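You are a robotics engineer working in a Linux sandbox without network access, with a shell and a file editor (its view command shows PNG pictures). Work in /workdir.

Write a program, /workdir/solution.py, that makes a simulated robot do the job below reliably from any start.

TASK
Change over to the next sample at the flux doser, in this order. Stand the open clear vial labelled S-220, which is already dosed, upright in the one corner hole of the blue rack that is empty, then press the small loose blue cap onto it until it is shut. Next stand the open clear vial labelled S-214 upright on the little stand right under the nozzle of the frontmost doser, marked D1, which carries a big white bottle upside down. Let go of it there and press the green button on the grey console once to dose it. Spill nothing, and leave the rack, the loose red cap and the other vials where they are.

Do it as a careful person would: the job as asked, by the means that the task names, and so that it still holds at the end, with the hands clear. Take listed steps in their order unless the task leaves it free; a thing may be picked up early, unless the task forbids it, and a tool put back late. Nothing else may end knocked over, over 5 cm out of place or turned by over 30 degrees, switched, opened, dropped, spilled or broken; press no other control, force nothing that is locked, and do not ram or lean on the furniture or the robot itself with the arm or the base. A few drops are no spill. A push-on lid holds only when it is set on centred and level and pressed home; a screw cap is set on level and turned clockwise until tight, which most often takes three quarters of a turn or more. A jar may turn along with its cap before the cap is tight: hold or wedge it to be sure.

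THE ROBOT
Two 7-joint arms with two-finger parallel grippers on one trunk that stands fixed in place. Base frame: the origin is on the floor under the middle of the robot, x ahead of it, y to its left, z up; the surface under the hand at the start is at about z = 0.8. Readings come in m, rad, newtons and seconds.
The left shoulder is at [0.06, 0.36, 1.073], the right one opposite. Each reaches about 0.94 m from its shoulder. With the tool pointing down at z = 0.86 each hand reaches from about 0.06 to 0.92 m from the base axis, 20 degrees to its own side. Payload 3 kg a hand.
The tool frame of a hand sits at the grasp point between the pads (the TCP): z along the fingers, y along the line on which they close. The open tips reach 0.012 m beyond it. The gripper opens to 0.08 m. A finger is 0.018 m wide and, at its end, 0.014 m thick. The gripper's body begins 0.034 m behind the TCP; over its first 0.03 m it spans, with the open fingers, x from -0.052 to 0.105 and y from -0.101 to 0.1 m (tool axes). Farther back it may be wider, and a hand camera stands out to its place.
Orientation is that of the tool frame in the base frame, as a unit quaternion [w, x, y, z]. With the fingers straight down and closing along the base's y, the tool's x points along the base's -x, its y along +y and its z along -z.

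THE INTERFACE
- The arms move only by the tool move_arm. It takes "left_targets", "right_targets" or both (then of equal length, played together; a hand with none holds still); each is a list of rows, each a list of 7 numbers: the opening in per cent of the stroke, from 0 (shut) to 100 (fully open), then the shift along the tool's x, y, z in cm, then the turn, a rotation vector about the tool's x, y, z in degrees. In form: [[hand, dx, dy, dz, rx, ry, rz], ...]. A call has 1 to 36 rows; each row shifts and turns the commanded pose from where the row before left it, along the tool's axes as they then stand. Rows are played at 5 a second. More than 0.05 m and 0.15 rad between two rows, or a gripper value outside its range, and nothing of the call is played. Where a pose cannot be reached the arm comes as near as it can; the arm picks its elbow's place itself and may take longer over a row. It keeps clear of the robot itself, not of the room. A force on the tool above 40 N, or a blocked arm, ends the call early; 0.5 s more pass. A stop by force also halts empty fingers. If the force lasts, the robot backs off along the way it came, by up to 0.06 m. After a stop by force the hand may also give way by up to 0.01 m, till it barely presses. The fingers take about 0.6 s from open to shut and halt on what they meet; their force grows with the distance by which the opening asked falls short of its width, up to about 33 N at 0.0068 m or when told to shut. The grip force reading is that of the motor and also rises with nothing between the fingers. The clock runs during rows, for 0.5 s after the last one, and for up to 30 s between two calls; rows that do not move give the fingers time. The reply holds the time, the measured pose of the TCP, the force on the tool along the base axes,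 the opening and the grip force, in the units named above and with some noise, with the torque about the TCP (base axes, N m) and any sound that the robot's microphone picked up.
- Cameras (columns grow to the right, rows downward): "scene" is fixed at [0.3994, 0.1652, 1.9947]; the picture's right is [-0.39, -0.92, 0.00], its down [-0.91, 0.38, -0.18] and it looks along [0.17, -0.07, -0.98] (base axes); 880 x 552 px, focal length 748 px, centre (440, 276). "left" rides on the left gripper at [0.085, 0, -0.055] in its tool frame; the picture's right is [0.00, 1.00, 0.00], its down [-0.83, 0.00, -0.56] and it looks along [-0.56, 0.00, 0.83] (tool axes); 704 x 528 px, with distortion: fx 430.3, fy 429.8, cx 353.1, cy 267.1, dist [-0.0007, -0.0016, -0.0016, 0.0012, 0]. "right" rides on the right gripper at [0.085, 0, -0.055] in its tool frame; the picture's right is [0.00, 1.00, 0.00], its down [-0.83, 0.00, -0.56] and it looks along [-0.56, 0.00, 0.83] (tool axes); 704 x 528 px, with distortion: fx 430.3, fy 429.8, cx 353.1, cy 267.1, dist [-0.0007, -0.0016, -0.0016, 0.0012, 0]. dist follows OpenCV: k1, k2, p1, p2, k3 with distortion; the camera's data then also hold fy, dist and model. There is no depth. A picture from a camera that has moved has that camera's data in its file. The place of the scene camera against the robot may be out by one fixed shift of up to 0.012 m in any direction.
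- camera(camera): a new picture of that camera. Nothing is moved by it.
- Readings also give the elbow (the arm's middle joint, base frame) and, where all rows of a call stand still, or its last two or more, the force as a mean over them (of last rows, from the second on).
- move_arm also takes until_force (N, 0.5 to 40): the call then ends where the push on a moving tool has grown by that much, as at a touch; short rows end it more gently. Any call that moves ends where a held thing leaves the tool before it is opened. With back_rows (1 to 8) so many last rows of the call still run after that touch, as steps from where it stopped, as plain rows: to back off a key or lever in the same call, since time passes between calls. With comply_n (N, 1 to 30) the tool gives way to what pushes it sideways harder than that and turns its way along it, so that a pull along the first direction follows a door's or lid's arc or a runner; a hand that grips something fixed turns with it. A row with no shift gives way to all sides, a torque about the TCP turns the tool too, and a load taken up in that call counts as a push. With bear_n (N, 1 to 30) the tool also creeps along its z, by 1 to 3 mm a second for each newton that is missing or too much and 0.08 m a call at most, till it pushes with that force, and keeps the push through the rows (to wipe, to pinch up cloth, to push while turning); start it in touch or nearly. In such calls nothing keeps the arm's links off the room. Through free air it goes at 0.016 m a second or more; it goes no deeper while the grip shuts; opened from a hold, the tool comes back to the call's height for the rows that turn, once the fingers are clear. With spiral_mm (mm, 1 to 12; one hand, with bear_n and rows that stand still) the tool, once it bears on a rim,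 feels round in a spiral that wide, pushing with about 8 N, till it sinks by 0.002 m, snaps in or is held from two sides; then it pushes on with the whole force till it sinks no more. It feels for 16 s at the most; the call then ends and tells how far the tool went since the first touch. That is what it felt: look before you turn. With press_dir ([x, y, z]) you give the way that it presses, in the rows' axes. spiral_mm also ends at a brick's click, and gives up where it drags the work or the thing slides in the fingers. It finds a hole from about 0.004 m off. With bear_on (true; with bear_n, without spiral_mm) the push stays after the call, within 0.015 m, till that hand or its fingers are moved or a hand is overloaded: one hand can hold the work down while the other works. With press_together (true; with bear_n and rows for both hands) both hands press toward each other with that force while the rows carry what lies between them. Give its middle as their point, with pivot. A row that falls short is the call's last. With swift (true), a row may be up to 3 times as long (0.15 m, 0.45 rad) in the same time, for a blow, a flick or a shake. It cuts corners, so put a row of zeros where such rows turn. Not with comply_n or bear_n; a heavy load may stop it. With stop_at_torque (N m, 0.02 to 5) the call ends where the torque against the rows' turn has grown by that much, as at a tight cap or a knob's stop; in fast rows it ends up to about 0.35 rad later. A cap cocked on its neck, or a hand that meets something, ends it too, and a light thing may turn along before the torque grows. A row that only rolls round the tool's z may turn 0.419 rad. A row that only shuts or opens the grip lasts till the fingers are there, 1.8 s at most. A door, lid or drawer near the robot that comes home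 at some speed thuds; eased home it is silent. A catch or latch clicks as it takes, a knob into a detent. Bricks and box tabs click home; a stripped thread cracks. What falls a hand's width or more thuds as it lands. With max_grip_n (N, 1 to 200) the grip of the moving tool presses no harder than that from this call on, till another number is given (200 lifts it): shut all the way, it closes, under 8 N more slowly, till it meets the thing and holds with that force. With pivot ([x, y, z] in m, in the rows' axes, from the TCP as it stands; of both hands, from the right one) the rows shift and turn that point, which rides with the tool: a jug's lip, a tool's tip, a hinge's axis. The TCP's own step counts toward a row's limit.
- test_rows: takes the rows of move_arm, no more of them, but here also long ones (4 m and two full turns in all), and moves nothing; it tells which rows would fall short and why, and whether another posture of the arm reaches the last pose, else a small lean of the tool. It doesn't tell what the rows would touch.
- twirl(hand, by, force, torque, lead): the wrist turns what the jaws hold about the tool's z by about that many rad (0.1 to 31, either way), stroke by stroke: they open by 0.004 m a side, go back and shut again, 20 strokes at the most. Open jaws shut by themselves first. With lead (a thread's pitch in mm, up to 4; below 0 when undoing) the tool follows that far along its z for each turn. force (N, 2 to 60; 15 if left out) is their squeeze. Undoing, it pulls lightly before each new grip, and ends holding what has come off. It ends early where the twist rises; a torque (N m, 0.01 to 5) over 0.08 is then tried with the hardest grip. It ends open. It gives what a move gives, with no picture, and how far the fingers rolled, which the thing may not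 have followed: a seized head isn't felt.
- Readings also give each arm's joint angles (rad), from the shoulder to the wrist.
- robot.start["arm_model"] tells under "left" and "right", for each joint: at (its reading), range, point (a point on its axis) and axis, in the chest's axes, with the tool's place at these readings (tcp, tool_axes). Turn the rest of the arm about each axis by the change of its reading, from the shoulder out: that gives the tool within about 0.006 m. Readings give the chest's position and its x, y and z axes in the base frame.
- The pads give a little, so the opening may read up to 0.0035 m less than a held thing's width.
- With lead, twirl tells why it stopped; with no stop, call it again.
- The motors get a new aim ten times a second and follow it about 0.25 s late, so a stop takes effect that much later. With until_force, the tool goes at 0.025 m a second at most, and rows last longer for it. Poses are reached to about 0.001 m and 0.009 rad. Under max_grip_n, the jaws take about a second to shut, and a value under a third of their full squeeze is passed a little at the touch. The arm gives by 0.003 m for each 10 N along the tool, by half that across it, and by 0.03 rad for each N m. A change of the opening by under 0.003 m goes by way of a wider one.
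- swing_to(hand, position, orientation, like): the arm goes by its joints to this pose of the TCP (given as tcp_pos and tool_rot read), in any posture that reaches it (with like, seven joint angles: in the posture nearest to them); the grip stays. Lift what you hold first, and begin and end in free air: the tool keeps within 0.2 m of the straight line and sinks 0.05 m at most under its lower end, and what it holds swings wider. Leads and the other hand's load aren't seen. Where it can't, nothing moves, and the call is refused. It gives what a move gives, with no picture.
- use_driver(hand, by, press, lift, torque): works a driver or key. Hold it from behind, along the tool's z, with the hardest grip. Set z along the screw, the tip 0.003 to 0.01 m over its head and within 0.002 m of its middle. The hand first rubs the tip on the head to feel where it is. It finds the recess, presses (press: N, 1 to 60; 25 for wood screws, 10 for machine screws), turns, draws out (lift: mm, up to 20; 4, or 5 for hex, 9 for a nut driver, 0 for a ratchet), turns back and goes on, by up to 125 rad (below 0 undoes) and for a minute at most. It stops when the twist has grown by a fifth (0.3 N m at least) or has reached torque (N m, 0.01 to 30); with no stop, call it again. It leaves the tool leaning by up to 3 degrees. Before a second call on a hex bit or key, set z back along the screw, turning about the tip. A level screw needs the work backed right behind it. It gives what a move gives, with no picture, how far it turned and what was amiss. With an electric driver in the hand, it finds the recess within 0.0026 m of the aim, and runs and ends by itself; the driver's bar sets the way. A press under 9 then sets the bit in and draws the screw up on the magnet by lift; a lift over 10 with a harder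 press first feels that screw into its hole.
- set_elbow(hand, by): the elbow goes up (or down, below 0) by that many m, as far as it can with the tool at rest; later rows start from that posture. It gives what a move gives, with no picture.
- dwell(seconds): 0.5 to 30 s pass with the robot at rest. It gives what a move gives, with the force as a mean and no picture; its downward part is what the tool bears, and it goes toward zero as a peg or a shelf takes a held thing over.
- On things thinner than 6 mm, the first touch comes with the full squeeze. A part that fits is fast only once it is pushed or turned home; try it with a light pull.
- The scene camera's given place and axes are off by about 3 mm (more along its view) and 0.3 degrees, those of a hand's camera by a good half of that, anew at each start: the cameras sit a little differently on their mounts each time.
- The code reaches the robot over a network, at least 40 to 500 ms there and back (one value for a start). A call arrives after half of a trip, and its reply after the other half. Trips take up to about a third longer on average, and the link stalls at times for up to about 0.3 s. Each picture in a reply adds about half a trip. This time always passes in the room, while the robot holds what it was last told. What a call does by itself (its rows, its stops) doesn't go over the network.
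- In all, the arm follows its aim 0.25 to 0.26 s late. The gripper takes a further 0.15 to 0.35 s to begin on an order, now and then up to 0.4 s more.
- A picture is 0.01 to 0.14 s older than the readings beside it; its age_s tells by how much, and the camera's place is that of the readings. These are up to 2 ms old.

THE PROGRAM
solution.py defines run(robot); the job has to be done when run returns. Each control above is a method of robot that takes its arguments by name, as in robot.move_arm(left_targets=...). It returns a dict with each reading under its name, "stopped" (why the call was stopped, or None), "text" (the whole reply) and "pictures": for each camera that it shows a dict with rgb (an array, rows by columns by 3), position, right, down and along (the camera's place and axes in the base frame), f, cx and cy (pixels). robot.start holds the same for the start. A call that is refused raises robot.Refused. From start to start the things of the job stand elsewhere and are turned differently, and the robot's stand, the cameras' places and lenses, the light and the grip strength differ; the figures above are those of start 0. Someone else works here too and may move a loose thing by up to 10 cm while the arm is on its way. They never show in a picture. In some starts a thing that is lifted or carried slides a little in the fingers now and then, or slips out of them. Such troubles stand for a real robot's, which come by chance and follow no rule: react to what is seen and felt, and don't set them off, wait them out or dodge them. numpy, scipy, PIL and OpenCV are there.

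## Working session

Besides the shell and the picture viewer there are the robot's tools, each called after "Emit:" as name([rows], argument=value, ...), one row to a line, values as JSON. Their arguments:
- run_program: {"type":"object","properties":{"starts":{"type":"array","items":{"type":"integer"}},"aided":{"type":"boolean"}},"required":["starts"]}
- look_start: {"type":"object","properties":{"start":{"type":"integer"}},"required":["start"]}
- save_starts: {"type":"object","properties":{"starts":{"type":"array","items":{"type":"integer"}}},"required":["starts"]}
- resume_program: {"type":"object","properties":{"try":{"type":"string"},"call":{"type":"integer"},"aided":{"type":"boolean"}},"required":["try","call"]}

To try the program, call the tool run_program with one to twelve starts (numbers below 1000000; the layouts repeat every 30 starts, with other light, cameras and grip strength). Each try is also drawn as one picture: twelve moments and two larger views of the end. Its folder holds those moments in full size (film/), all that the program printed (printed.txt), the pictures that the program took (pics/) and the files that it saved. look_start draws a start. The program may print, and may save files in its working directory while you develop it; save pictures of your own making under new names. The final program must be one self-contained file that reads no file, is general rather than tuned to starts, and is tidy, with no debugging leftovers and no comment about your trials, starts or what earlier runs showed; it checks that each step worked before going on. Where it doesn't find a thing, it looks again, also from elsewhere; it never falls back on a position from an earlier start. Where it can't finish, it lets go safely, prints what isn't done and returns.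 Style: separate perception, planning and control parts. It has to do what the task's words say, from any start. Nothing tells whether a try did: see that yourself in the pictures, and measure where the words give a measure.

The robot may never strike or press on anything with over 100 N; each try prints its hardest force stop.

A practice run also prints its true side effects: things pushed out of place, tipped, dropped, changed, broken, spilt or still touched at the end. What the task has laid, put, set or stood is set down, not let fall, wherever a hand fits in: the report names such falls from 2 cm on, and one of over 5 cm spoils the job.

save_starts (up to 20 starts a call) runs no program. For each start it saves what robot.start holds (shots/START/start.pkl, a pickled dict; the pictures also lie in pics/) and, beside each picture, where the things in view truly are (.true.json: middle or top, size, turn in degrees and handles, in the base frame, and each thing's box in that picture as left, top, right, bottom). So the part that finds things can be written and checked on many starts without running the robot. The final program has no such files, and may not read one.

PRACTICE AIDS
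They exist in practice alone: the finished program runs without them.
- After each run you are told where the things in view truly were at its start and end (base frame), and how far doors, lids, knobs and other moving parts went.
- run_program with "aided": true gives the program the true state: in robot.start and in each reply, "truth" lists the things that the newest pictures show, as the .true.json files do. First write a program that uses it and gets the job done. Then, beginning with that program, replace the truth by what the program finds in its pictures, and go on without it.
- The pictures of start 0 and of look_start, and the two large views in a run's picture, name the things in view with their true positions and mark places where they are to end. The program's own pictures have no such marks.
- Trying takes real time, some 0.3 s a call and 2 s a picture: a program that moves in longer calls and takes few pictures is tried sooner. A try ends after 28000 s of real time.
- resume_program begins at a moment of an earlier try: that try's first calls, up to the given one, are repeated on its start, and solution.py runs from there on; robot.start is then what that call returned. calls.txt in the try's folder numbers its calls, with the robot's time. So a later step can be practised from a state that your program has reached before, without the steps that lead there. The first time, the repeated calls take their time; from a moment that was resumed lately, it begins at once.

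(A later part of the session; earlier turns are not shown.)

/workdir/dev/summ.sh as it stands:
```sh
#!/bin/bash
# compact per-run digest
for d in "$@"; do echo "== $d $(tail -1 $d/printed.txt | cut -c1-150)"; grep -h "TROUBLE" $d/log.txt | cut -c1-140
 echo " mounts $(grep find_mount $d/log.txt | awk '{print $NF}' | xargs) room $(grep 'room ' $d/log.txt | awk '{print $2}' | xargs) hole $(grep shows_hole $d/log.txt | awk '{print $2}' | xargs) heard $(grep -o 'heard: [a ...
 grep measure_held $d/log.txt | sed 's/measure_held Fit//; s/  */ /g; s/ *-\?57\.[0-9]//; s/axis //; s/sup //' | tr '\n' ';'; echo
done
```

Emit:
run_program(starts=[47,48,49,50,51,52,53,54,56,57,58,59])

```text
start 47: the program ran to its end; ended at 280 s after 123 calls; force stops 0; side effects: none; picture: runs/022_start47/film.png
truly, at the start (base frame, m): dosed sample vial middle [0.432, -0.101, 0.831], turned 2.0 degrees; corner blue rack well top [0.654, -0.298, 0.804], turned -90.0 degrees; sample vial middle [0.612, -0.172, 0.835], turned -90.0 degrees; first doser stand top [0.906, 0.319, 0.995], turned -90.0 degrees; dose button middle [0.729, 0.022, 0.856], slid to -0.0 (shut 0.0, open 0.004); front mixer cup middle [0.682, 0.433, 1.206], turned to 0.0 degrees (shut 0.0, open 360.0); vial cap middle [0.612, -0.214, 0.865], turned -90.0 degrees; vial cap middle [0.612, -0.298, 0.865], turned -90.0 degrees; reset switch middle [0.721, 0.278, 0.86], turned to 60.0 degrees (shut 0.0, open 60.0); extraction switch middle [0.729, 0.21, 0.86], turned to 60.0 degrees (shut 0.0, open 60.0); jar lid middle [0.626, -0.39, 0.859], turned -90.0 degrees; doser dial middle [0.729, 0.142, 0.86], turned to 0.0 degrees (shut 0.0, open 135.0); sample vial middle [0.612, -0.214, 0.835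], turned -90.0 degrees; rejected sample vial middle [0.612, -0.298, 0.835], turned -90.0 degrees
truly, at the end (base frame, m): dosed sample vial middle [0.655, -0.297, 0.835], turned -27.0 degrees; sample vial middle [0.905, 0.32, 1.026], turned -61.0 degrees; first doser stand top [0.906, 0.319, 0.995], turned -90.0 degrees; dose button middle [0.729, 0.022, 0.856], slid to -0.0 (shut 0.0, open 0.004); vial cap middle [0.612, -0.298, 0.865], turned -90.0 degrees; vial cap middle [0.57, 0.1, 0.804], turned -90.0 degrees; jar lid middle [0.626, -0.39, 0.859], turned -90.0 degrees; vial cap middle [0.612, -0.214, 0.865], turned -90.0 degrees; rejected sample vial middle [0.612, -0.298, 0.835], turned -90.0 degrees; vial cap middle [0.655, -0.297, 0.865], turned -123.0 degrees; jar lid middle [0.626, -0.475, 0.859], turned -90.0 degrees; iron ore jar middle [0.626, -0.39, 0.831], turned -90.0 degrees; sample vial middle [0.612, -0.214, 0.835], turned -90.0 degrees; doser dial middle [0.729, 0.142, 0.86], turned to 0.0 degrees (shut 0.0, open 135.0); limestone jar middle [0.626, -0.475, 0.831], turned -90.0 degrees; extraction switch middle [0.729, 0.21, 0.86], turned to 60.0 degrees (shut 0.0, open 60.0)
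truly, parts that move: dose button slides from 0 (shut) to 4 (open) mm: -0 at the start, -0 to 2.8 on the way, -0 at the end; front mixer cup turns from 0 (shut) to 360 (open) degrees: 0 at the start, 0 to 0 on the way, 0 at the end; reset switch turns from 0 (shut) to 60 (open) degrees: 60 at the start, 60 to 60 on the way, 60 at the end; extraction switch turns from 0 (shut) to 60 (open) degrees: 60 at the start, 60 to 60 on the way, 60 at the end; doser dial turns from 0 (shut) to 135 (open) degrees: 0 at the start, 0 to 0 on the way, 0 at the end; front mixer button slides from 0 (shut) to 4 (open) mm: -0 at the start, -0 to -0 on the way, -0 at the end; grams dial turns from 0 (shut) to 100 (open) degrees: 0 at the start, 0 to 0 on the way, 0 at the end; rear mixer button slides from 0 (shut) to 4 (open) mm: -0 at the start, -0 to -0 on the way, -0 at the end
Done.

start 48: the program ran to its end; ended at 287 s after 144 calls; force stops 0; side effects: none; picture: runs/022_start48/film.png
truly, at the start (base frame, m): dosed sample vial middle [0.401, -0.164, 0.831], turned -19.0 degrees; corner blue rack well top [0.543, -0.269, 0.804], turned -90.0 degrees; sample vial middle [0.501, -0.143, 0.835], turned -90.0 degrees; first doser stand top [0.706, 0.32, 0.995], turned -90.0 degrees; dose button middle [0.529, 0.022, 0.856], slid to -0.0 (shut 0.0, open 0.004); dosing cap middle [0.706, 0.32, 1.286], turned -90.0 degrees; flux bottle middle [0.706, 0.32, 1.431], turned -90.0 degrees; front mixer clamp middle [0.471, 0.434, 1.268], turned to 0.0 degrees (shut 0.0, open 155.0); main switch middle [0.61, 0.21, 0.859], turned to 90.0 degrees (shut 0.0, open 90.0); extraction switch middle [0.529, 0.21, 0.86], turned to 60.0 degrees (shut 0.0, open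 60.0); doser dial middle [0.529, 0.142, 0.86], turned to 0.0 degrees (shut 0.0, open 135.0); vial cap middle [0.501, -0.269, 0.865], turned -90.0 degrees; reset switch middle [0.521, 0.278, 0.86], turned to 60.0 degrees (shut 0.0, open 60.0); jar lid middle [0.515, -0.361, 0.859], turned -90.0 degrees; grams dial middle [0.529, 0.078, 0.86], turned to 0.0 degrees (shut 0.0, open 100.0); vial cap middle [0.501, -0.185, 0.865], turned -90.0 degrees
truly, at the end (base frame, m): dosed sample vial middle [0.545, -0.268, 0.835], turned -31.0 degrees; corner blue rack well top [0.543, -0.269, 0.804], turned -90.0 degrees; sample vial middle [0.705, 0.319, 1.026], turned -67.0 degrees; first doser stand top [0.706, 0.32, 0.995], turned -90.0 degrees; dose button middle [0.529, 0.022, 0.856], slid to -0.0 (shut 0.0, open 0.004); doser dial middle [0.529, 0.142, 0.86], turned to 0.0 degrees (shut 0.0, open 135.0); jar lid middle [0.515, -0.361, 0.859], turned -90.0 degrees; extraction switch middle [0.529, 0.21, 0.86], turned to 60.0 degrees (shut 0.0, open 60.0); grams dial middle [0.529, 0.078, 0.86], turned to 0.0 degrees (shut 0.0, open 100.0); vial cap middle [0.501, -0.269, 0.865], turned -90.0 degrees; jar lid middle [0.515, -0.446, 0.859], turned -90.0 degrees; vial cap middle [0.545, -0.268, 0.865], turned -124.0 degrees; iron ore jar middle [0.515, -0.361, 0.831], turned -90.0 degrees; main switch middle [0.61, 0.21, 0.859], turned to 90.0 degrees (shut 0.0, open 90.0); rejected sample vial middle [0.501, -0.269, 0.835], turned -90.0 degrees; vial cap middle [0.501, -0.185, 0.865], turned -90.0 degrees
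truly, parts that move: dose button slides from 0 (shut) to 4 (open) mm: -0 at the start, -0 to 2.9 on the way, -0 at the end; front mixer clamp turns from 0 (shut) to 155 (open) degrees: 0 at the start, 0 to 0 on the way, 0 at the end; main switch turns from 0 (shut) to 90 (open) degrees: 90 at the start, 90 to 90 on the way, 90 at the end; extraction switch turns from 0 (shut) to 60 (open) degrees: 60 at the start, 60 to 60 on the way, 60 at the end; doser dial turns from 0 (shut) to 135 (open) degrees: 0 at the start, 0 to 0 on the way, 0 at the end; reset switch turns from 0 (shut) to 60 (open) degrees: 60 at the start, 60 to 60 on the way, 60 at the end; grams dial turns from 0 (shut) to 100 (open) degrees: 0 at the start, 0 to 0 on the way, 0 at the end; front mixer button slides from 0 (shut) to 4 (open) mm: -0 at the start, -0 to -0 on the way, -0 at the end
Done.

start 49: the program ran to its end; ended at 343 s after 153 calls; force stops 0; side effects: none; picture: runs/022_start49/film.png
truly, at the start (base frame, m): dosed sample vial middle [0.505, -0.241, 0.831], turned -92.0 degrees; corner blue rack well top [0.7, -0.328, 0.804], turned -42.0 degrees; sample vial middle [0.578, -0.274, 0.835], turned -42.0 degrees; first doser stand top [0.756, 0.269, 0.995], turned -90.0 degrees; dose button middle [0.579, -0.028, 0.856], slid to -0.0 (shut 0.0, open 0.004); front mixer clamp middle [0.521, 0.384, 1.268], turned to 0.0 degrees (shut 0.0, open 155.0); front mixer cup middle [0.532, 0.383, 1.206], turned to 0.0 degrees (shut 0.0, open 360.0); dosing cap middle [0.756, 0.269, 1.286], turned -90.0 degrees; vial cap middle [0.609, -0.303, 0.865], turned -42.0 degrees; flux bottle middle [0.756, 0.269, 1.431], turned -90.0 degrees; sample vial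 middle [0.609, -0.303, 0.835], turned -42.0 degrees; vial cap middle [0.671, -0.359, 0.865], turned -42.0 degrees; doser dial middle [0.579, 0.092, 0.86], turned to 0.0 degrees (shut 0.0, open 135.0); grams dial middle [0.579, 0.028, 0.86], turned to 0.0 degrees (shut 0.0, open 100.0); blank vial middle [0.606, -0.243, 0.835], turned -42.0 degrees; extraction switch middle [0.579, 0.16, 0.86], turned to 60.0 degrees (shut 0.0, open 60.0)
truly, at the end (base frame, m): dosed sample vial middle [0.698, -0.329, 0.835], turned -83.0 degrees; sample vial middle [0.756, 0.27, 1.026], turned 45.0 degrees; first doser stand top [0.756, 0.269, 0.995], turned -90.0 degrees; dose button middle [0.579, -0.028, 0.856], slid to -0.0 (shut 0.0, open 0.004); front mixer cup middle [0.532, 0.383, 1.206], turned to 0.0 degrees (shut 0.0, open 360.0); extraction switch middle [0.579, 0.16, 0.86], turned to 60.0 degrees (shut 0.0, open 60.0); doser dial middle [0.579, 0.092, 0.86], turned to 0.0 degrees (shut 0.0, open 135.0); reset switch middle [0.571, 0.228, 0.86], turned to 60.0 degrees (shut 0.0, open 60.0); grams dial middle [0.579, 0.028, 0.86], turned to 0.0 degrees (shut 0.0, open 100.0); front mixer clamp middle [0.521, 0.384, 1.268], turned to 0.0 degrees (shut 0.0, open 155.0); vial cap middle [0.609, -0.303, 0.865], turned -42.0 degrees; vial cap middle [0.42, 0.05, 0.804], turned -90.0 degrees; main switch middle [0.66, 0.16, 0.859], turned to 90.0 degrees (shut 0.0, open 90.0); sample vial middle [0.609, -0.303, 0.835], turned -42.0 degrees; vial cap middle [0.672, -0.359, 0.865], turned -42.0 degrees; blank vial middle [0.607, -0.243, 0.835], turned -42.0 degrees
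truly, parts that move: dose button slides from 0 (shut) to 4 (open) mm: -0 at the start, -0 to 3.1 on the way, -0 at the end; front mixer clamp turns from 0 (shut) to 155 (open) degrees: 0 at the start, 0 to 0 on the way, 0 at the end; front mixer cup turns from 0 (shut) to 360 (open) degrees: 0 at the start, 0 to 0 on the way, 0 at the end; doser dial turns from 0 (shut) to 135 (open) degrees: 0 at the start, 0 to 0 on the way, 0 at the end; grams dial turns from 0 (shut) to 100 (open) degrees: 0 at the start, 0 to 0 on the way, 0 at the end; extraction switch turns from 0 (shut) to 60 (open) degrees: 60 at the start, 60 to 60 on the way, 60 at the end; rear mixer button slides from 0 (shut) to 4 (open) mm: -0 at the start, -0 to -0 on the way, -0 at the end; reset switch turns from 0 (shut) to 60 (open) degrees: 60 at the start, 60 to 60 on the way, 60 at the end
Done.

start 50: the program ran to its end; ended at 265 s after 120 calls; force stops 0; side effects: none; picture: runs/022_start50/film.png
truly, at the start (base frame, m): dosed sample vial middle [0.413, -0.175, 0.831], turned 160.0 degrees; corner blue rack well top [0.561, -0.298, 0.804], turned -90.0 degrees; sample vial middle [0.519, -0.172, 0.835], turned -90.0 degrees; first doser stand top [0.856, 0.32, 0.995], turned -90.0 degrees; dose button middle [0.679, 0.022, 0.856], slid to -0.0 (shut 0.0, open 0.004); front mixer clamp middle [0.621, 0.434, 1.268], turned to 0.0 degrees (shut 0.0, open 155.0); front mixer cup middle [0.632, 0.433, 1.206], turned to 0.0 degrees (shut 0.0, open 360.0); jar lid middle [0.533, -0.39, 0.859], turned -90.0 degrees; jar lid middle [0.533, -0.475, 0.859], turned -90.0 degrees; vial cap middle [0.519, -0.298, 0.865], turned -90.0 degrees; vial cap middle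 [0.519, -0.214, 0.865], turned -90.0 degrees; rejected sample vial middle [0.519, -0.298, 0.835], turned -90.0 degrees; limestone jar middle [0.533, -0.475, 0.831], turned -90.0 degrees; bench scale tare button middle [0.637, -0.405, 0.819], slid to -0.0 (shut 0.0, open 0.002); porcelain crucible middle [0.658, -0.5, 0.82], turned -90.0 degrees; blank vial middle [0.561, -0.214, 0.835], turned -90.0 degrees
truly, at the end (base frame, m): dosed sample vial middle [0.56, -0.298, 0.835], turned 153.0 degrees; sample vial middle [0.855, 0.319, 1.026], turned -71.0 degrees; first doser stand top [0.856, 0.32, 0.995], turned -90.0 degrees; dose button middle [0.679, 0.022, 0.856], slid to -0.0 (shut 0.0, open 0.004); vial cap middle [0.519, -0.298, 0.865], turned -90.0 degrees; jar lid middle [0.533, -0.39, 0.859], turned -90.0 degrees; vial cap middle [0.56, -0.298, 0.865], turned -123.0 degrees; vial cap middle [0.519, -0.214, 0.865], turned -90.0 degrees; rejected sample vial middle [0.519, -0.298, 0.835], turned -90.0 degrees; jar lid middle [0.533, -0.475, 0.859], turned -90.0 degrees; iron ore jar middle [0.533, -0.39, 0.831], turned -90.0 degrees; vial cap middle [0.52, 0.1, 0.804], turned -90.0 degrees; sample vial middle [0.519, -0.214, 0.835], turned -90.0 degrees; limestone jar middle [0.533, -0.475, 0.831], turned -90.0 degrees; small vial rack middle [0.54, -0.235, 0.821], turned -90.0 degrees; doser dial middle [0.679, 0.142, 0.86], turned to 0.0 degrees (shut 0.0, open 135.0)
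truly, parts that move: dose button slides from 0 (shut) to 4 (open) mm: -0 at the start, -0 to 2.9 on the way, -0 at the end; front mixer clamp turns from 0 (shut) to 155 (open) degrees: 0 at the start, 0 to 0 on the way, 0 at the end; front mixer cup turns from 0 (shut) to 360 (open) degrees: 0 at the start, 0 to 0 on the way, 0 at the end; bench scale tare button slides from 0 (shut) to 2 (open) mm: -0 at the start, -0 to -0 on the way, -0 at the end; front mixer button slides from 0 (shut) to 4 (open) mm: -0 at the start, -0 to -0 on the way, -0 at the end; grams dial turns from 0 (shut) to 100 (open) degrees: 0 at the start, 0 to 0 on the way, 0 at the end; rear mixer button slides from 0 (shut) to 4 (open) mm: -0 at the start, -0 to -0 on the way, -0 at the end; doser dial turns from 0 (shut) to 135 (open) degrees: 0 at the start, 0 to 0 on the way, 0 at the end
Done.

start 51: the program ran to its end; ended at 344 s after 128 calls; force stops 0; side effects: none; picture: runs/022_start51/film.png
truly, at the start (base frame, m): dosed sample vial middle [0.51, -0.171, 0.831], turned -110.0 degrees; corner blue rack well top [0.66, -0.348, 0.804], turned -90.0 degrees; sample vial middle [0.618, -0.222, 0.835], turned -90.0 degrees; first doser stand top [0.756, 0.27, 0.995], turned -90.0 degrees; dose button middle [0.579, -0.028, 0.856], slid to -0.0 (shut 0.0, open 0.004); front mixer cup middle [0.532, 0.383, 1.206], turned to 0.0 degrees (shut 0.0, open 360.0); front mixer clamp middle [0.521, 0.384, 1.268], turned to 0.0 degrees (shut 0.0, open 155.0); dosing cap middle [0.756, 0.27, 1.286], turned -90.0 degrees; doser dial middle [0.579, 0.092, 0.86], turned to 0.0 degrees (shut 0.0, open 135.0); grams dial middle [0.579, 0.028, 0.86], turned to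 0.0 degrees (shut 0.0, open 100.0); extraction switch middle [0.579, 0.16, 0.86], turned to 60.0 degrees (shut 0.0, open 60.0); reset switch middle [0.571, 0.228, 0.86], turned to 60.0 degrees (shut 0.0, open 60.0); main switch middle [0.66, 0.16, 0.859], turned to 90.0 degrees (shut 0.0, open 90.0); front mixer button middle [0.579, -0.076, 0.856], slid to -0.0 (shut 0.0, open 0.004); vial cap middle [0.618, -0.348, 0.865], turned -90.0 degrees; flux bottle middle [0.756, 0.27, 1.431], turned -90.0 degrees
truly, at the end (base frame, m): dosed sample vial middle [0.66, -0.349, 0.835], turned -132.0 degrees; corner blue rack well top [0.66, -0.348, 0.804], turned -90.0 degrees; sample vial middle [0.754, 0.27, 1.026], turned 35.0 degrees; first doser stand top [0.756, 0.27, 0.995], turned -90.0 degrees; dose button middle [0.579, -0.028, 0.856], slid to -0.0 (shut 0.0, open 0.004); front mixer cup middle [0.532, 0.383, 1.206], turned to 0.0 degrees (shut 0.0, open 360.0); extraction switch middle [0.579, 0.16, 0.86], turned to 60.0 degrees (shut 0.0, open 60.0); doser dial middle [0.579, 0.092, 0.86], turned to 0.0 degrees (shut 0.0, open 135.0); reset switch middle [0.571, 0.228, 0.86], turned to 60.0 degrees (shut 0.0, open 60.0); front mixer clamp middle [0.521, 0.384, 1.268], turned to 0.0 degrees (shut 0.0, open 155.0); grams dial middle [0.579, 0.028, 0.86], turned to 0.0 degrees (shut 0.0, open 100.0); vial cap middle [0.618, -0.348, 0.865], turned -90.0 degrees; main switch middle [0.66, 0.16, 0.859], turned to 90.0 degrees (shut 0.0, open 90.0); vial cap middle [0.42, 0.05, 0.804], turned -90.0 degrees; vial cap middle [0.618, -0.264, 0.865], turned -90.0 degrees; jar lid middle [0.632, -0.44, 0.859], turned -90.0 degrees
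truly, parts that move: dose button slides from 0 (shut) to 4 (open) mm: -0 at the start, -0 to 3 on the way, -0 at the end; front mixer cup turns from 0 (shut) to 360 (open) degrees: 0 at the start, 0 to 0 on the way, 0 at the end; front mixer clamp turns from 0 (shut) to 155 (open) degrees: 0 at the start, 0 to 0 on the way, 0 at the end; doser dial turns from 0 (shut) to 135 (open) degrees: 0 at the start, 0 to 0 on the way, 0 at the end; grams dial turns from 0 (shut) to 100 (open) degrees: 0 at the start, 0 to 0 on the way, 0 at the end; extraction switch turns from 0 (shut) to 60 (open) degrees: 60 at the start, 60 to 60 on the way, 60 at the end; reset switch turns from 0 (shut) to 60 (open) degrees: 60 at the start, 60 to 60 on the way, 60 at the end; main switch turns from 0 (shut) to 90 (open) degrees: 90 at the start, 90 to 90 on the way, 90 at the end
Done.

start 52: the program ran to its end; ended at 303 s after 129 calls; force stops 0; side effects: none; picture: runs/022_start52/film.png
truly, at the start (base frame, m): dosed sample vial middle [0.539, -0.091, 0.831], turned 70.0 degrees; corner blue rack well top [0.687, -0.348, 0.804], turned -90.0 degrees; sample vial middle [0.645, -0.222, 0.835], turned -90.0 degrees; first doser stand top [0.956, 0.269, 0.995], turned -90.0 degrees; dose button middle [0.779, -0.028, 0.856], slid to -0.0 (shut 0.0, open 0.004); front mixer clamp middle [0.721, 0.384, 1.268], turned to 0.0 degrees (shut 0.0, open 155.0); front mixer cup middle [0.732, 0.383, 1.206], turned to 0.0 degrees (shut 0.0, open 360.0); vial cap middle [0.645, -0.264, 0.865], turned -90.0 degrees; dosing cap middle [0.956, 0.269, 1.286], turned -90.0 degrees; vial cap middle [0.645, -0.348, 0.865], turned -90.0 degrees
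truly, at the end (base frame, m): dosed sample vial middle [0.689, -0.347, 0.835], turned 42.0 degrees; corner blue rack well top [0.687, -0.348, 0.804], turned -90.0 degrees; sample vial middle [0.954, 0.27, 1.026], turned 36.0 degrees; first doser stand top [0.956, 0.269, 0.995], turned -90.0 degrees; dose button middle [0.779, -0.028, 0.856], slid to -0.0 (shut 0.0, open 0.004); vial cap middle [0.645, -0.348, 0.865], turned -90.0 degrees; vial cap middle [0.645, -0.264, 0.865], turned -90.0 degrees; vial cap middle [0.62, 0.05, 0.804], turned -90.0 degrees; jar lid middle [0.659, -0.44, 0.859], turned -90.0 degrees; rejected sample vial middle [0.645, -0.348, 0.835], turned -90.0 degrees; vial cap middle [0.689, -0.347, 0.865], turned -122.0 degrees; sample vial middle [0.645, -0.264, 0.835], turned -90.0 degrees; front mixer cup middle [0.732, 0.383, 1.206], turned to 0.0 degrees (shut 0.0, open 360.0); iron ore jar middle [0.659, -0.44, 0.831], turned -90.0 degrees; small vial rack middle [0.666, -0.285, 0.821], turned -90.0 degrees; jar lid middle [0.659, -0.525, 0.859], turned -90.0 degrees
truly, parts that move: dose button slides from 0 (shut) to 4 (open) mm: -0 at the start, -0 to 3.3 on the way, -0 at the end; front mixer clamp turns from 0 (shut) to 155 (open) degrees: 0 at the start, 0 to 0 on the way, 0 at the end; front mixer cup turns from 0 (shut) to 360 (open) degrees: 0 at the start, 0 to 0 on the way, 0 at the end; grams dial turns from 0 (shut) to 100 (open) degrees: 0 at the start, 0 to 0 on the way, 0 at the end; front mixer button slides from 0 (shut) to 4 (open) mm: -0 at the start, -0 to -0 on the way, -0 at the end; doser dial turns from 0 (shut) to 135 (open) degrees: 0 at the start, 0 to 0 on the way, 0 at the end; rear mixer button slides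 from 0 (shut) to 4 (open) mm: -0 at the start, -0 to -0 on the way, -0 at the end; emergency stop button slides from 0 (shut) to 8 (open) mm: 0 at the start, 0 to 0 on the way, 0 at the end
Done.

start 53: the program ran to its end; ended at 281 s after 121 calls; force stops 1, the hardest at 40 N; side effects: none; picture: runs/022_start53/film.png
truly, at the start (base frame, m): dosed sample vial middle [0.41, -0.103, 0.831], turned -133.0 degrees; corner blue rack well top [0.693, -0.215, 0.804], turned -90.0 degrees; sample vial middle [0.651, -0.089, 0.835], turned -90.0 degrees; first doser stand top [0.856, 0.369, 0.995], turned -90.0 degrees; dose button middle [0.679, 0.072, 0.856], slid to -0.0 (shut 0.0, open 0.004); front mixer cup middle [0.632, 0.483, 1.206], turned to 0.0 degrees (shut 0.0, open 360.0); dosing cap middle [0.856, 0.369, 1.286], turned -90.0 degrees; vial cap middle [0.651, -0.215, 0.865], turned -90.0 degrees; jar lid middle [0.665, -0.307, 0.859], turned -90.0 degrees; jar lid middle [0.665, -0.392, 0.859], turned -90.0 degrees; doser dial middle [0.679, 0.192, 0.86], turned to 0.0 degrees (shut 0.0, open 135.0); flux bottle middle [0.856, 0.369, 1.431], turned -90.0 degrees; vial cap middle [0.651, -0.131, 0.865], turned -90.0 degrees; grams dial middle [0.679, 0.128, 0.86], turned to 0.0 degrees (shut 0.0, open 100.0); extraction switch middle [0.679, 0.26, 0.86], turned to 60.0 degrees (shut 0.0, open 60.0); rejected sample vial middle [0.651, -0.215, 0.835], turned -90.0 degrees
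truly, at the end (base frame, m): dosed sample vial middle [0.693, -0.215, 0.835], turned -157.0 degrees; sample vial middle [0.856, 0.369, 1.026], turned -68.0 degrees; first doser stand top [0.856, 0.369, 0.995], turned -90.0 degrees; dose button middle [0.679, 0.072, 0.856], slid to -0.0 (shut 0.0, open 0.004); vial cap middle [0.52, 0.15, 0.804], turned -90.0 degrees; grams dial middle [0.679, 0.128, 0.86], turned to 0.0 degrees (shut 0.0, open 100.0); doser dial middle [0.679, 0.192, 0.86], turned to 0.0 degrees (shut 0.0, open 135.0); extraction switch middle [0.679, 0.26, 0.86], turned to 60.0 degrees (shut 0.0, open 60.0); jar lid middle [0.665, -0.392, 0.859], turned -90.0 degrees; jar lid middle [0.665, -0.307, 0.859], turned -90.0 degrees; front mixer button middle [0.679, 0.024, 0.856], slid to -0.0 (shut 0.0, open 0.004); vial cap middle [0.651, -0.215, 0.865], turned -90.0 degrees; reset switch middle [0.671, 0.328, 0.86], turned to 60.0 degrees (shut 0.0, open 60.0); limestone jar middle [0.665, -0.392, 0.831], turned -90.0 degrees; iron ore jar middle [0.665, -0.307, 0.831], turned -90.0 degrees; rear mixer button middle [0.679, -0.024, 0.856], slid to -0.0 (shut 0.0, open 0.004)
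truly, parts that move: dose button slides from 0 (shut) to 4 (open) mm: -0 at the start, -0 to 2.1 on the way, -0 at the end; front mixer cup turns from 0 (shut) to 360 (open) degrees: 0 at the start, 0 to 0 on the way, 0 at the end; doser dial turns from 0 (shut) to 135 (open) degrees: 0 at the start, 0 to 0 on the way, 0 at the end; grams dial turns from 0 (shut) to 100 (open) degrees: 0 at the start, 0 to 0 on the way, 0 at the end; extraction switch turns from 0 (shut) to 60 (open) degrees: 60 at the start, 60 to 60 on the way, 60 at the end; front mixer button slides from 0 (shut) to 4 (open) mm: -0 at the start, -0 to -0 on the way, -0 at the end; rear mixer button slides from 0 (shut) to 4 (open) mm: -0 at the start, -0 to -0 on the way, -0 at the end; emergency stop button slides from 0 (shut) to 8 (open) mm: 0 at the start, 0 to 0 on the way, 0 at the end
Done.

start 54: the program ran to its end; ended at 315 s after 131 calls; force stops 0; side effects: none; picture: runs/022_start54/film.png
truly, at the start (base frame, m): dosed sample vial middle [0.422, -0.137, 0.831], turned 44.0 degrees; corner blue rack well top [0.62, -0.298, 0.804], turned -90.0 degrees; sample vial middle [0.578, -0.172, 0.835], turned -90.0 degrees; first doser stand top [0.856, 0.319, 0.995], turned -90.0 degrees; dose button middle [0.679, 0.022, 0.856], slid to -0.0 (shut 0.0, open 0.004); vial cap middle [0.578, -0.298, 0.865], turned -90.0 degrees; jar lid middle [0.592, -0.39, 0.859], turned -90.0 degrees; vial cap middle [0.578, -0.214, 0.865], turned -90.0 degrees; rejected sample vial middle [0.578, -0.298, 0.835], turned -90.0 degrees; front mixer clamp middle [0.621, 0.434, 1.268], turned to 0.0 degrees (shut 0.0, open 155.0); jar lid middle [0.592, -0.475, 0.859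], turned -90.0 degrees; front mixer cup middle [0.632, 0.433, 1.206], turned to 0.0 degrees (shut 0.0, open 360.0); iron ore jar middle [0.592, -0.39, 0.831], turned -90.0 degrees; sample vial middle [0.578, -0.214, 0.835], turned -90.0 degrees; blank vial middle [0.62, -0.214, 0.835], turned -90.0 degrees; front clamp shoe middle [0.621, 0.453, 1.273], slid to -0.0 (shut 0.0, open 0.004)
truly, at the end (base frame, m): dosed sample vial middle [0.62, -0.298, 0.835], turned 18.0 degrees; corner blue rack well top [0.62, -0.298, 0.804], turned -90.0 degrees; sample vial middle [0.856, 0.32, 1.026], turned -63.0 degrees; first doser stand top [0.856, 0.319, 0.995], turned -90.0 degrees; dose button middle [0.679, 0.022, 0.856], slid to -0.0 (shut 0.0, open 0.004); vial cap middle [0.578, -0.298, 0.865], turned -90.0 degrees; jar lid middle [0.592, -0.39, 0.859], turned -90.0 degrees; vial cap middle [0.52, 0.1, 0.804], turned -90.0 degrees; vial cap middle [0.62, -0.298, 0.865], turned -122.0 degrees; vial cap middle [0.578, -0.214, 0.865], turned -90.0 degrees; rejected sample vial middle [0.578, -0.298, 0.835], turned -90.0 degrees; jar lid middle [0.592, -0.475, 0.859], turned -90.0 degrees; iron ore jar middle [0.592, -0.39, 0.831], turned -90.0 degrees; doser dial middle [0.679, 0.142, 0.86], turned to 0.0 degrees (shut 0.0, open 135.0); extraction switch middle [0.679, 0.21, 0.86], turned to 60.0 degrees (shut 0.0, open 60.0); grams dial middle [0.679, 0.078, 0.86], turned to 0.0 degrees (shut 0.0, open 100.0)
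truly, parts that move: dose button slides from 0 (shut) to 4 (open) mm: -0 at the start, -0 to 2.8 on the way, -0 at the end; front mixer clamp turns from 0 (shut) to 155 (open) degrees: 0 at the start, 0 to 0 on the way, 0 at the end; front mixer cup turns from 0 (shut) to 360 (open) degrees: 0 at the start, 0 to 0 on the way, 0 at the end; front clamp shoe slides from 0 (shut) to 4 (open) mm: -0 at the start, -0 to -0 on the way, -0 at the end; grams dial turns from 0 (shut) to 100 (open) degrees: 0 at the start, 0 to 0 on the way, 0 at the end; front mixer button slides from 0 (shut) to 4 (open) mm: -0 at the start, -0 to -0 on the way, -0 at the end; doser dial turns from 0 (shut) to 135 (open) degrees: 0 at the start, 0 to 0 on the way, 0 at the end; rear mixer button slides from 0 (shut) to 4 (open) mm: -0 at the start, -0 to -0 on the way, -0 at the end
Done.

start 56: the program ran to its end; ended at 287 s after 134 calls; force stops 0; side effects: none; picture: runs/022_start56/film.png
truly, at the start (base frame, m): dosed sample vial middle [0.315, -0.167, 0.831], turned -178.0 degrees; corner blue rack well top [0.518, -0.348, 0.804], turned -90.0 degrees; sample vial middle [0.476, -0.222, 0.835], turned -90.0 degrees; first doser stand top [0.756, 0.27, 0.995], turned -90.0 degrees; dose button middle [0.579, -0.028, 0.856], slid to -0.0 (shut 0.0, open 0.004); dosing cap middle [0.756, 0.27, 1.286], turned -90.0 degrees; front mixer cup middle [0.532, 0.383, 1.206], turned to 0.0 degrees (shut 0.0, open 360.0); front mixer clamp middle [0.521, 0.384, 1.268], turned to 0.0 degrees (shut 0.0, open 155.0); flux bottle middle [0.756, 0.27, 1.431], turned -90.0 degrees; extraction switch middle [0.579, 0.16, 0.86], turned to 60.0 degrees (shut 0.0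, open 60.0); reset switch middle [0.571, 0.228, 0.86], turned to 60.0 degrees (shut 0.0, open 60.0); main switch middle [0.66, 0.16, 0.859], turned to 90.0 degrees (shut 0.0, open 90.0); doser dial middle [0.579, 0.092, 0.86], turned to 0.0 degrees (shut 0.0, open 135.0); vial cap middle [0.476, -0.348, 0.865], turned -90.0 degrees; vial cap middle [0.476, -0.264, 0.865], turned -90.0 degrees; grams dial middle [0.579, 0.028, 0.86], turned to 0.0 degrees (shut 0.0, open 100.0)
truly, at the end (base frame, m): dosed sample vial middle [0.518, -0.346, 0.835], turned 147.0 degrees; sample vial middle [0.754, 0.268, 1.026], turned -61.0 degrees; first doser stand top [0.756, 0.27, 0.995], turned -90.0 degrees; dose button middle [0.579, -0.028, 0.856], slid to -0.0 (shut 0.0, open 0.004); vial cap middle [0.476, -0.348, 0.865], turned -90.0 degrees; vial cap middle [0.518, -0.346, 0.865], turned -124.0 degrees; vial cap middle [0.476, -0.264, 0.865], turned -90.0 degrees; jar lid middle [0.49, -0.44, 0.859], turned -90.0 degrees; front mixer cup middle [0.532, 0.383, 1.206], turned to 0.0 degrees (shut 0.0, open 360.0); extraction switch middle [0.579, 0.16, 0.86], turned to 60.0 degrees (shut 0.0, open 60.0); rejected sample vial middle [0.476, -0.348, 0.835], turned -90.0 degrees; doser dial middle [0.579, 0.092, 0.86], turned to 0.0 degrees (shut 0.0, open 135.0); reset switch middle [0.571, 0.228, 0.86], turned to 60.0 degrees (shut 0.0, open 60.0); sample vial middle [0.476, -0.264, 0.835], turned -90.0 degrees; grams dial middle [0.579, 0.028, 0.86], turned to 0.0 degrees (shut 0.0, open 100.0); small vial rack middle [0.497, -0.285, 0.821], turned -90.0 degrees
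truly, parts that move: dose button slides from 0 (shut) to 4 (open) mm: -0 at the start, -0 to 2.8 on the way, -0 at the end; front mixer cup turns from 0 (shut) to 360 (open) degrees: 0 at the start, 0 to 0 on the way, 0 at the end; front mixer clamp turns from 0 (shut) to 155 (open) degrees: 0 at the start, 0 to 0 on the way, 0 at the end; extraction switch turns from 0 (shut) to 60 (open) degrees: 60 at the start, 60 to 60 on the way, 60 at the end; reset switch turns from 0 (shut) to 60 (open) degrees: 60 at the start, 60 to 60 on the way, 60 at the end; main switch turns from 0 (shut) to 90 (open) degrees: 90 at the start, 90 to 90 on the way, 90 at the end; doser dial turns from 0 (shut) to 135 (open) degrees: 0 at the start, 0 to 0 on the way, 0 at the end; grams dial turns from 0 (shut) to 100 (open) degrees: 0 at the start, 0 to 0 on the way, 0 at the end
Done.

start 57: the program ran to its end; ended at 281 s after 127 calls; force stops 0; side effects: none; picture: runs/022_start57/film.png
truly, at the start (base frame, m): dosed sample vial middle [0.569, -0.119, 0.831], turned -7.0 degrees; corner blue rack well top [0.824, -0.348, 0.804], turned -90.0 degrees; sample vial middle [0.782, -0.222, 0.835], turned -90.0 degrees; first doser stand top [0.856, 0.27, 0.995], turned -90.0 degrees; dose button middle [0.679, -0.028, 0.856], slid to -0.0 (shut 0.0, open 0.004); front mixer clamp middle [0.621, 0.384, 1.268], turned to 0.0 degrees (shut 0.0, open 155.0); front mixer cup middle [0.632, 0.383, 1.206], turned to 0.0 degrees (shut 0.0, open 360.0); dosing cap middle [0.856, 0.27, 1.286], turned -90.0 degrees; extraction switch middle [0.679, 0.16, 0.86], turned to 60.0 degrees (shut 0.0, open 60.0); reset switch middle [0.671, 0.228, 0.86], turned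 to 60.0 degrees (shut 0.0, open 60.0); doser dial middle [0.679, 0.092, 0.86], turned to 0.0 degrees (shut 0.0, open 135.0); grams dial middle [0.679, 0.028, 0.86], turned to 0.0 degrees (shut 0.0, open 100.0); vial cap middle [0.52, 0.05, 0.804], turned -90.0 degrees
truly, at the end (base frame, m): dosed sample vial middle [0.825, -0.349, 0.835], turned -31.0 degrees; corner blue rack well top [0.824, -0.348, 0.804], turned -90.0 degrees; sample vial middle [0.856, 0.269, 1.026], turned 37.0 degrees; first doser stand top [0.856, 0.27, 0.995], turned -90.0 degrees; dose button middle [0.679, -0.028, 0.856], slid to -0.0 (shut 0.0, open 0.004); front mixer cup middle [0.632, 0.383, 1.206], turned to 0.0 degrees (shut 0.0, open 360.0); vial cap middle [0.52, 0.05, 0.804], turned -90.0 degrees; extraction switch middle [0.679, 0.16, 0.86], turned to 60.0 degrees (shut 0.0, open 60.0); front mixer clamp middle [0.621, 0.384, 1.268], turned to 0.0 degrees (shut 0.0, open 155.0); reset switch middle [0.671, 0.228, 0.86], turned to 60.0 degrees (shut 0.0, open 60.0); doser dial middle [0.679, 0.092, 0.86], turned to 0.0 degrees (shut 0.0, open 135.0); grams dial middle [0.679, 0.028, 0.86], turned to 0.0 degrees (shut 0.0, open 100.0); main switch middle [0.76, 0.16, 0.859], turned to 90.0 degrees (shut 0.0, open 90.0); front mixer button middle [0.679, -0.076, 0.856], slid to -0.0 (shut 0.0, open 0.004); rear mixer button middle [0.679, -0.124, 0.856], slid to -0.0 (shut 0.0, open 0.004); vial cap middle [0.782, -0.348, 0.865], turned -90.0 degrees
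truly, parts that move: dose button slides from 0 (shut) to 4 (open) mm: -0 at the start, -0 to 2.8 on the way, -0 at the end; front mixer clamp turns from 0 (shut) to 155 (open) degrees: 0 at the start, 0 to 0 on the way, 0 at the end; front mixer cup turns from 0 (shut) to 360 (open) degrees: 0 at the start, 0 to 0 on the way, 0 at the end; extraction switch turns from 0 (shut) to 60 (open) degrees: 60 at the start, 60 to 60 on the way, 60 at the end; reset switch turns from 0 (shut) to 60 (open) degrees: 60 at the start, 60 to 60 on the way, 60 at the end; doser dial turns from 0 (shut) to 135 (open) degrees: 0 at the start, 0 to 0 on the way, 0 at the end; grams dial turns from 0 (shut) to 100 (open) degrees: 0 at the start, 0 to 0 on the way, 0 at the end; front mixer button slides from 0 (shut) to 4 (open) mm: -0 at the start, -0 to -0 on the way, -0 at the end
Done.

start 58: the program ran to its end; ended at 327 s after 145 calls; force stops 0; side effects: none; picture: runs/022_start58/film.png
truly, at the start (base frame, m): dosed sample vial middle [0.472, -0.185, 0.831], turned 94.0 degrees; corner blue rack well top [0.664, -0.298, 0.804], turned -90.0 degrees; sample vial middle [0.622, -0.172, 0.835], turned -90.0 degrees; first doser stand top [0.906, 0.319, 0.995], turned -90.0 degrees; dose button middle [0.729, 0.022, 0.856], slid to -0.0 (shut 0.0, open 0.004); front mixer cup middle [0.682, 0.433, 1.206], turned to 0.0 degrees (shut 0.0, open 360.0); front mixer clamp middle [0.671, 0.434, 1.268], turned to 0.0 degrees (shut 0.0, open 155.0); dosing cap middle [0.906, 0.319, 1.286], turned -90.0 degrees; extraction switch middle [0.729, 0.21, 0.86], turned to 60.0 degrees (shut 0.0, open 60.0); doser dial middle [0.729, 0.142, 0.86], turned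 to 0.0 degrees (shut 0.0, open 135.0); reset switch middle [0.721, 0.278, 0.86], turned to 60.0 degrees (shut 0.0, open 60.0); grams dial middle [0.729, 0.078, 0.86], turned to 0.0 degrees (shut 0.0, open 100.0); vial cap middle [0.622, -0.298, 0.865], turned -90.0 degrees; main switch middle [0.81, 0.21, 0.859], turned to 90.0 degrees (shut 0.0, open 90.0); flux bottle middle [0.906, 0.319, 1.431], turned -90.0 degrees; jar lid middle [0.636, -0.39, 0.859], turned -90.0 degrees
truly, at the end (base frame, m): dosed sample vial middle [0.666, -0.297, 0.835], turned 78.0 degrees; sample vial middle [0.905, 0.319, 1.026], turned -65.0 degrees; first doser stand top [0.906, 0.319, 0.995], turned -90.0 degrees; dose button middle [0.729, 0.022, 0.856], slid to -0.0 (shut 0.0, open 0.004); vial cap middle [0.623, -0.298, 0.865], turned -90.0 degrees; vial cap middle [0.57, 0.1, 0.804], turned -90.0 degrees; jar lid middle [0.636, -0.39, 0.859], turned -90.0 degrees; vial cap middle [0.622, -0.214, 0.865], turned -90.0 degrees; rejected sample vial middle [0.623, -0.298, 0.835], turned -90.0 degrees; vial cap middle [0.666, -0.297, 0.865], turned -113.0 degrees; jar lid middle [0.636, -0.475, 0.859], turned -90.0 degrees; iron ore jar middle [0.636, -0.39, 0.831], turned -90.0 degrees; doser dial middle [0.729, 0.142, 0.86], turned to 0.0 degrees (shut 0.0, open 135.0); sample vial middle [0.622, -0.214, 0.835], turned -90.0 degrees; extraction switch middle [0.729, 0.21, 0.86], turned to 60.0 degrees (shut 0.0, open 60.0); grams dial middle [0.729, 0.078, 0.86], turned to 0.0 degrees (shut 0.0, open 100.0)
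truly, parts that move: dose button slides from 0 (shut) to 4 (open) mm: -0 at the start, -0 to 2.8 on the way, -0 at the end; front mixer cup turns from 0 (shut) to 360 (open) degrees: 0 at the start, 0 to 0 on the way, 0 at the end; front mixer clamp turns from 0 (shut) to 155 (open) degrees: 0 at the start, 0 to 0 on the way, 0 at the end; extraction switch turns from 0 (shut) to 60 (open) degrees: 60 at the start, 60 to 60 on the way, 60 at the end; doser dial turns from 0 (shut) to 135 (open) degrees: 0 at the start, 0 to 0 on the way, 0 at the end; reset switch turns from 0 (shut) to 60 (open) degrees: 60 at the start, 60 to 60 on the way, 60 at the end; grams dial turns from 0 (shut) to 100 (open) degrees: 0 at the start, 0 to 0 on the way, 0 at the end; main switch turns from 0 (shut) to 90 (open) degrees: 90 at the start, 90 to 90 on the way, 90 at the end
Done.

start 59: the program ran to its end; ended at 297 s after 130 calls; force stops 0; side effects: none; picture: runs/022_start59/film.png
truly, at the start (base frame, m): dosed sample vial middle [0.479, -0.203, 0.831], turned 13.0 degrees; corner blue rack well top [0.722, -0.348, 0.804], turned -90.0 degrees; sample vial middle [0.68, -0.222, 0.835], turned -90.0 degrees; first doser stand top [0.956, 0.269, 0.995], turned -90.0 degrees; dose button middle [0.779, -0.028, 0.856], slid to -0.0 (shut 0.0, open 0.004); front mixer clamp middle [0.721, 0.384, 1.268], turned to 0.0 degrees (shut 0.0, open 155.0); front mixer cup middle [0.732, 0.383, 1.206], turned to 0.0 degrees (shut 0.0, open 360.0); dosing cap middle [0.956, 0.269, 1.286], turned -90.0 degrees; flux bottle middle [0.956, 0.269, 1.431], turned -90.0 degrees; reset switch middle [0.771, 0.228, 0.86], turned to 60.0 degrees (shut 0.0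, open 60.0); extraction switch middle [0.779, 0.16, 0.86], turned to 60.0 degrees (shut 0.0, open 60.0); doser dial middle [0.779, 0.092, 0.86], turned to 0.0 degrees (shut 0.0, open 135.0); vial cap middle [0.68, -0.264, 0.865], turned -90.0 degrees; vial cap middle [0.68, -0.348, 0.865], turned -90.0 degrees; grams dial middle [0.779, 0.028, 0.86], turned to 0.0 degrees (shut 0.0, open 100.0); main switch middle [0.86, 0.16, 0.859], turned to 90.0 degrees (shut 0.0, open 90.0)
truly, at the end (base frame, m): corner blue rack well top [0.722, -0.348, 0.804], turned -90.0 degrees; sample vial middle [0.955, 0.271, 1.026], turned 52.0 degrees; first doser stand top [0.956, 0.269, 0.995], turned -90.0 degrees; dose button middle [0.779, -0.028, 0.856], slid to -0.0 (shut 0.0, open 0.004); vial cap middle [0.68, -0.348, 0.865], turned -90.0 degrees; vial cap middle [0.62, 0.05, 0.804], turned -90.0 degrees; vial cap middle [0.68, -0.264, 0.865], turned -90.0 degrees; front mixer cup middle [0.732, 0.383, 1.206], turned to 0.0 degrees (shut 0.0, open 360.0); rejected sample vial middle [0.68, -0.348, 0.835], turned -90.0 degrees; jar lid middle [0.694, -0.44, 0.859], turned -90.0 degrees; vial cap middle [0.722, -0.348, 0.865], turned -90.0 degrees; sample vial middle [0.68, -0.264, 0.835], turned -90.0 degrees; front mixer clamp middle [0.721, 0.384, 1.268], turned to 0.0 degrees (shut 0.0, open 155.0); iron ore jar middle [0.694, -0.44, 0.831], turned -90.0 degrees; extraction switch middle [0.779, 0.16, 0.86], turned to 60.0 degrees (shut 0.0, open 60.0); small vial rack middle [0.701, -0.285, 0.821], turned -90.0 degrees
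truly, parts that move: dose button slides from 0 (shut) to 4 (open) mm: -0 at the start, -0 to 2.8 on the way, -0 at the end; front mixer clamp turns from 0 (shut) to 155 (open) degrees: 0 at the start, 0 to 0 on the way, 0 at the end; front mixer cup turns from 0 (shut) to 360 (open) degrees: 0 at the start, 0 to 0 on the way, 0 at the end; reset switch turns from 0 (shut) to 60 (open) degrees: 60 at the start, 60 to 60 on the way, 60 at the end; extraction switch turns from 0 (shut) to 60 (open) degrees: 60 at the start, 60 to 60 on the way, 60 at the end; doser dial turns from 0 (shut) to 135 (open) degrees: 0 at the start, 0 to 0 on the way, 0 at the end; grams dial turns from 0 (shut) to 100 (open) degrees: 0 at the start, 0 to 0 on the way, 0 at the end; main switch turns from 0 (shut) to 90 (open) degrees: 90 at the start, 90 to 90 on the way, 90 at the end
Done.
```

```bash
cd /workdir && grep "dose" runs/022_start53/log.txt | tail -9 | cut -c1-250; grep -c "heard: click" runs/022_*/log.txt | xargs; dev/summ.sh runs/022_* | grep mounts; ls runs/022_start53/film
```

```text
254.1 attempt>trouble_with>load_doser>withdraw_left>move l 10 [ 735.6  249.3 1070.4] w 51.3 F [ 0.8 -0.4 -0.5]  
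257.4 attempt>trouble_with>load_doser>withdraw_left>move l 13 [ 460.  149. 1099.] w 51.3 F [-1.   0.8 -0.6]  
262.4 trouble_with>dose>push>travel>move r 22 [678.4  72.2 903.6] w 47.7 F [-0.2 -0.8  0.4]  
264.3 attempt>trouble_with>dose>push>set_opening r 2 [678.4  72.2 903.7] w 0.0 F [0.  0.5 0.2]  
266.3 trouble_with>dose>push>trim>move r 7 [678.4  72.3 878.7] w 0.0 F [ 0.  -0.7  0.2]  
268.9 attempt>trouble_with>dose>push>feel r 12 [678.6  71.8 869.2] w 1.8 F [ 0.5 -0.3  2.4] 10 stopped in row 10 (right hand): the force on the tool passed its limit at 40 N (the readings are from after the stop); the commanded pose is now the measur
270.9 attempt>trouble_with>dose>move r 7 [678.   72.6 898.5] w 0.0 F [ 0.   0.  -0.1]  
276.6 attempt>trouble_with>dose>travel>move r 25 [ 420.1 -350.4 1100.7] w 0.0 F [0.5 0.4 0. ]  
281.2 attempt>trouble_with>dose r 0 [ 420.2 -350.4 1100.7] w 0.0 F [-0.1  0.9 -0.3]  
runs/022_start47/log.txt:1 runs/022_start48/log.txt:1 runs/022_start49/log.txt:1 runs/022_start50/log.txt:1 runs/022_start51/log.txt:1 runs/022_start52/log.txt:1 runs/022_start53/log.txt:1 runs/022_start54/log.txt:1 runs/022_start56/log.txt:1 runs/022_start57/log.txt:1 runs/022_start58/log.txt:1 runs/022_start59/log.txt:1
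 mounts 204 252 room 138.7 19.4 14.2 20.3 3.2 hole True heard snap click capTouches 2
 mounts 231 188 room 49.3 17.5 32.5 18.3 3.0 hole True heard snap click capTouches 3
 mounts 189 191 room 39.3 12.5 45.2 12.9 3.5 hole True heard snap click capTouches 5
 mounts 219 241 room 54.0 18.9 14.5 19.8 3.5 hole True heard snap click capTouches 2
 mounts 215 214 room 31.2 21.5 46.0 22.5 3.7 hole True heard snap click capTouches 2
 mounts 229 206 room 109.4 21.5 12.2 22.5 4.0 hole True heard snap click capTouches 2
 mounts 237 239 room 183.1 16.5 39.9 17.2 3.0 hole True heard snap click capTouches 2
 mounts 226 236 room 105.9 19.3 14.2 20.2 3.3 hole True heard snap click capTouches 2
 mounts 193 227 room 115.6 21.3 12.7 22.3 3.4 hole True heard snap click capTouches 3
 mounts 222 240 room 43.9 21.6 56.9 22.8 4.2 hole True heard snap click capTouches 2
 mounts 250 235 room 103.2 19.5 12.2 20.4 3.4 hole True heard snap click capTouches 3
 mounts 233 209 room 155.0 21.5 14.7 22.5 2.8 hole True heard snap click capTouches 2
00_0s.png
01_28s.png
02_46s.png
03_67s.png
04_88s.png
05_105s.png
06_129s.png
07_146s.png
08_185s.png
09_218s.png
10_243s.png
11_281s.png
```

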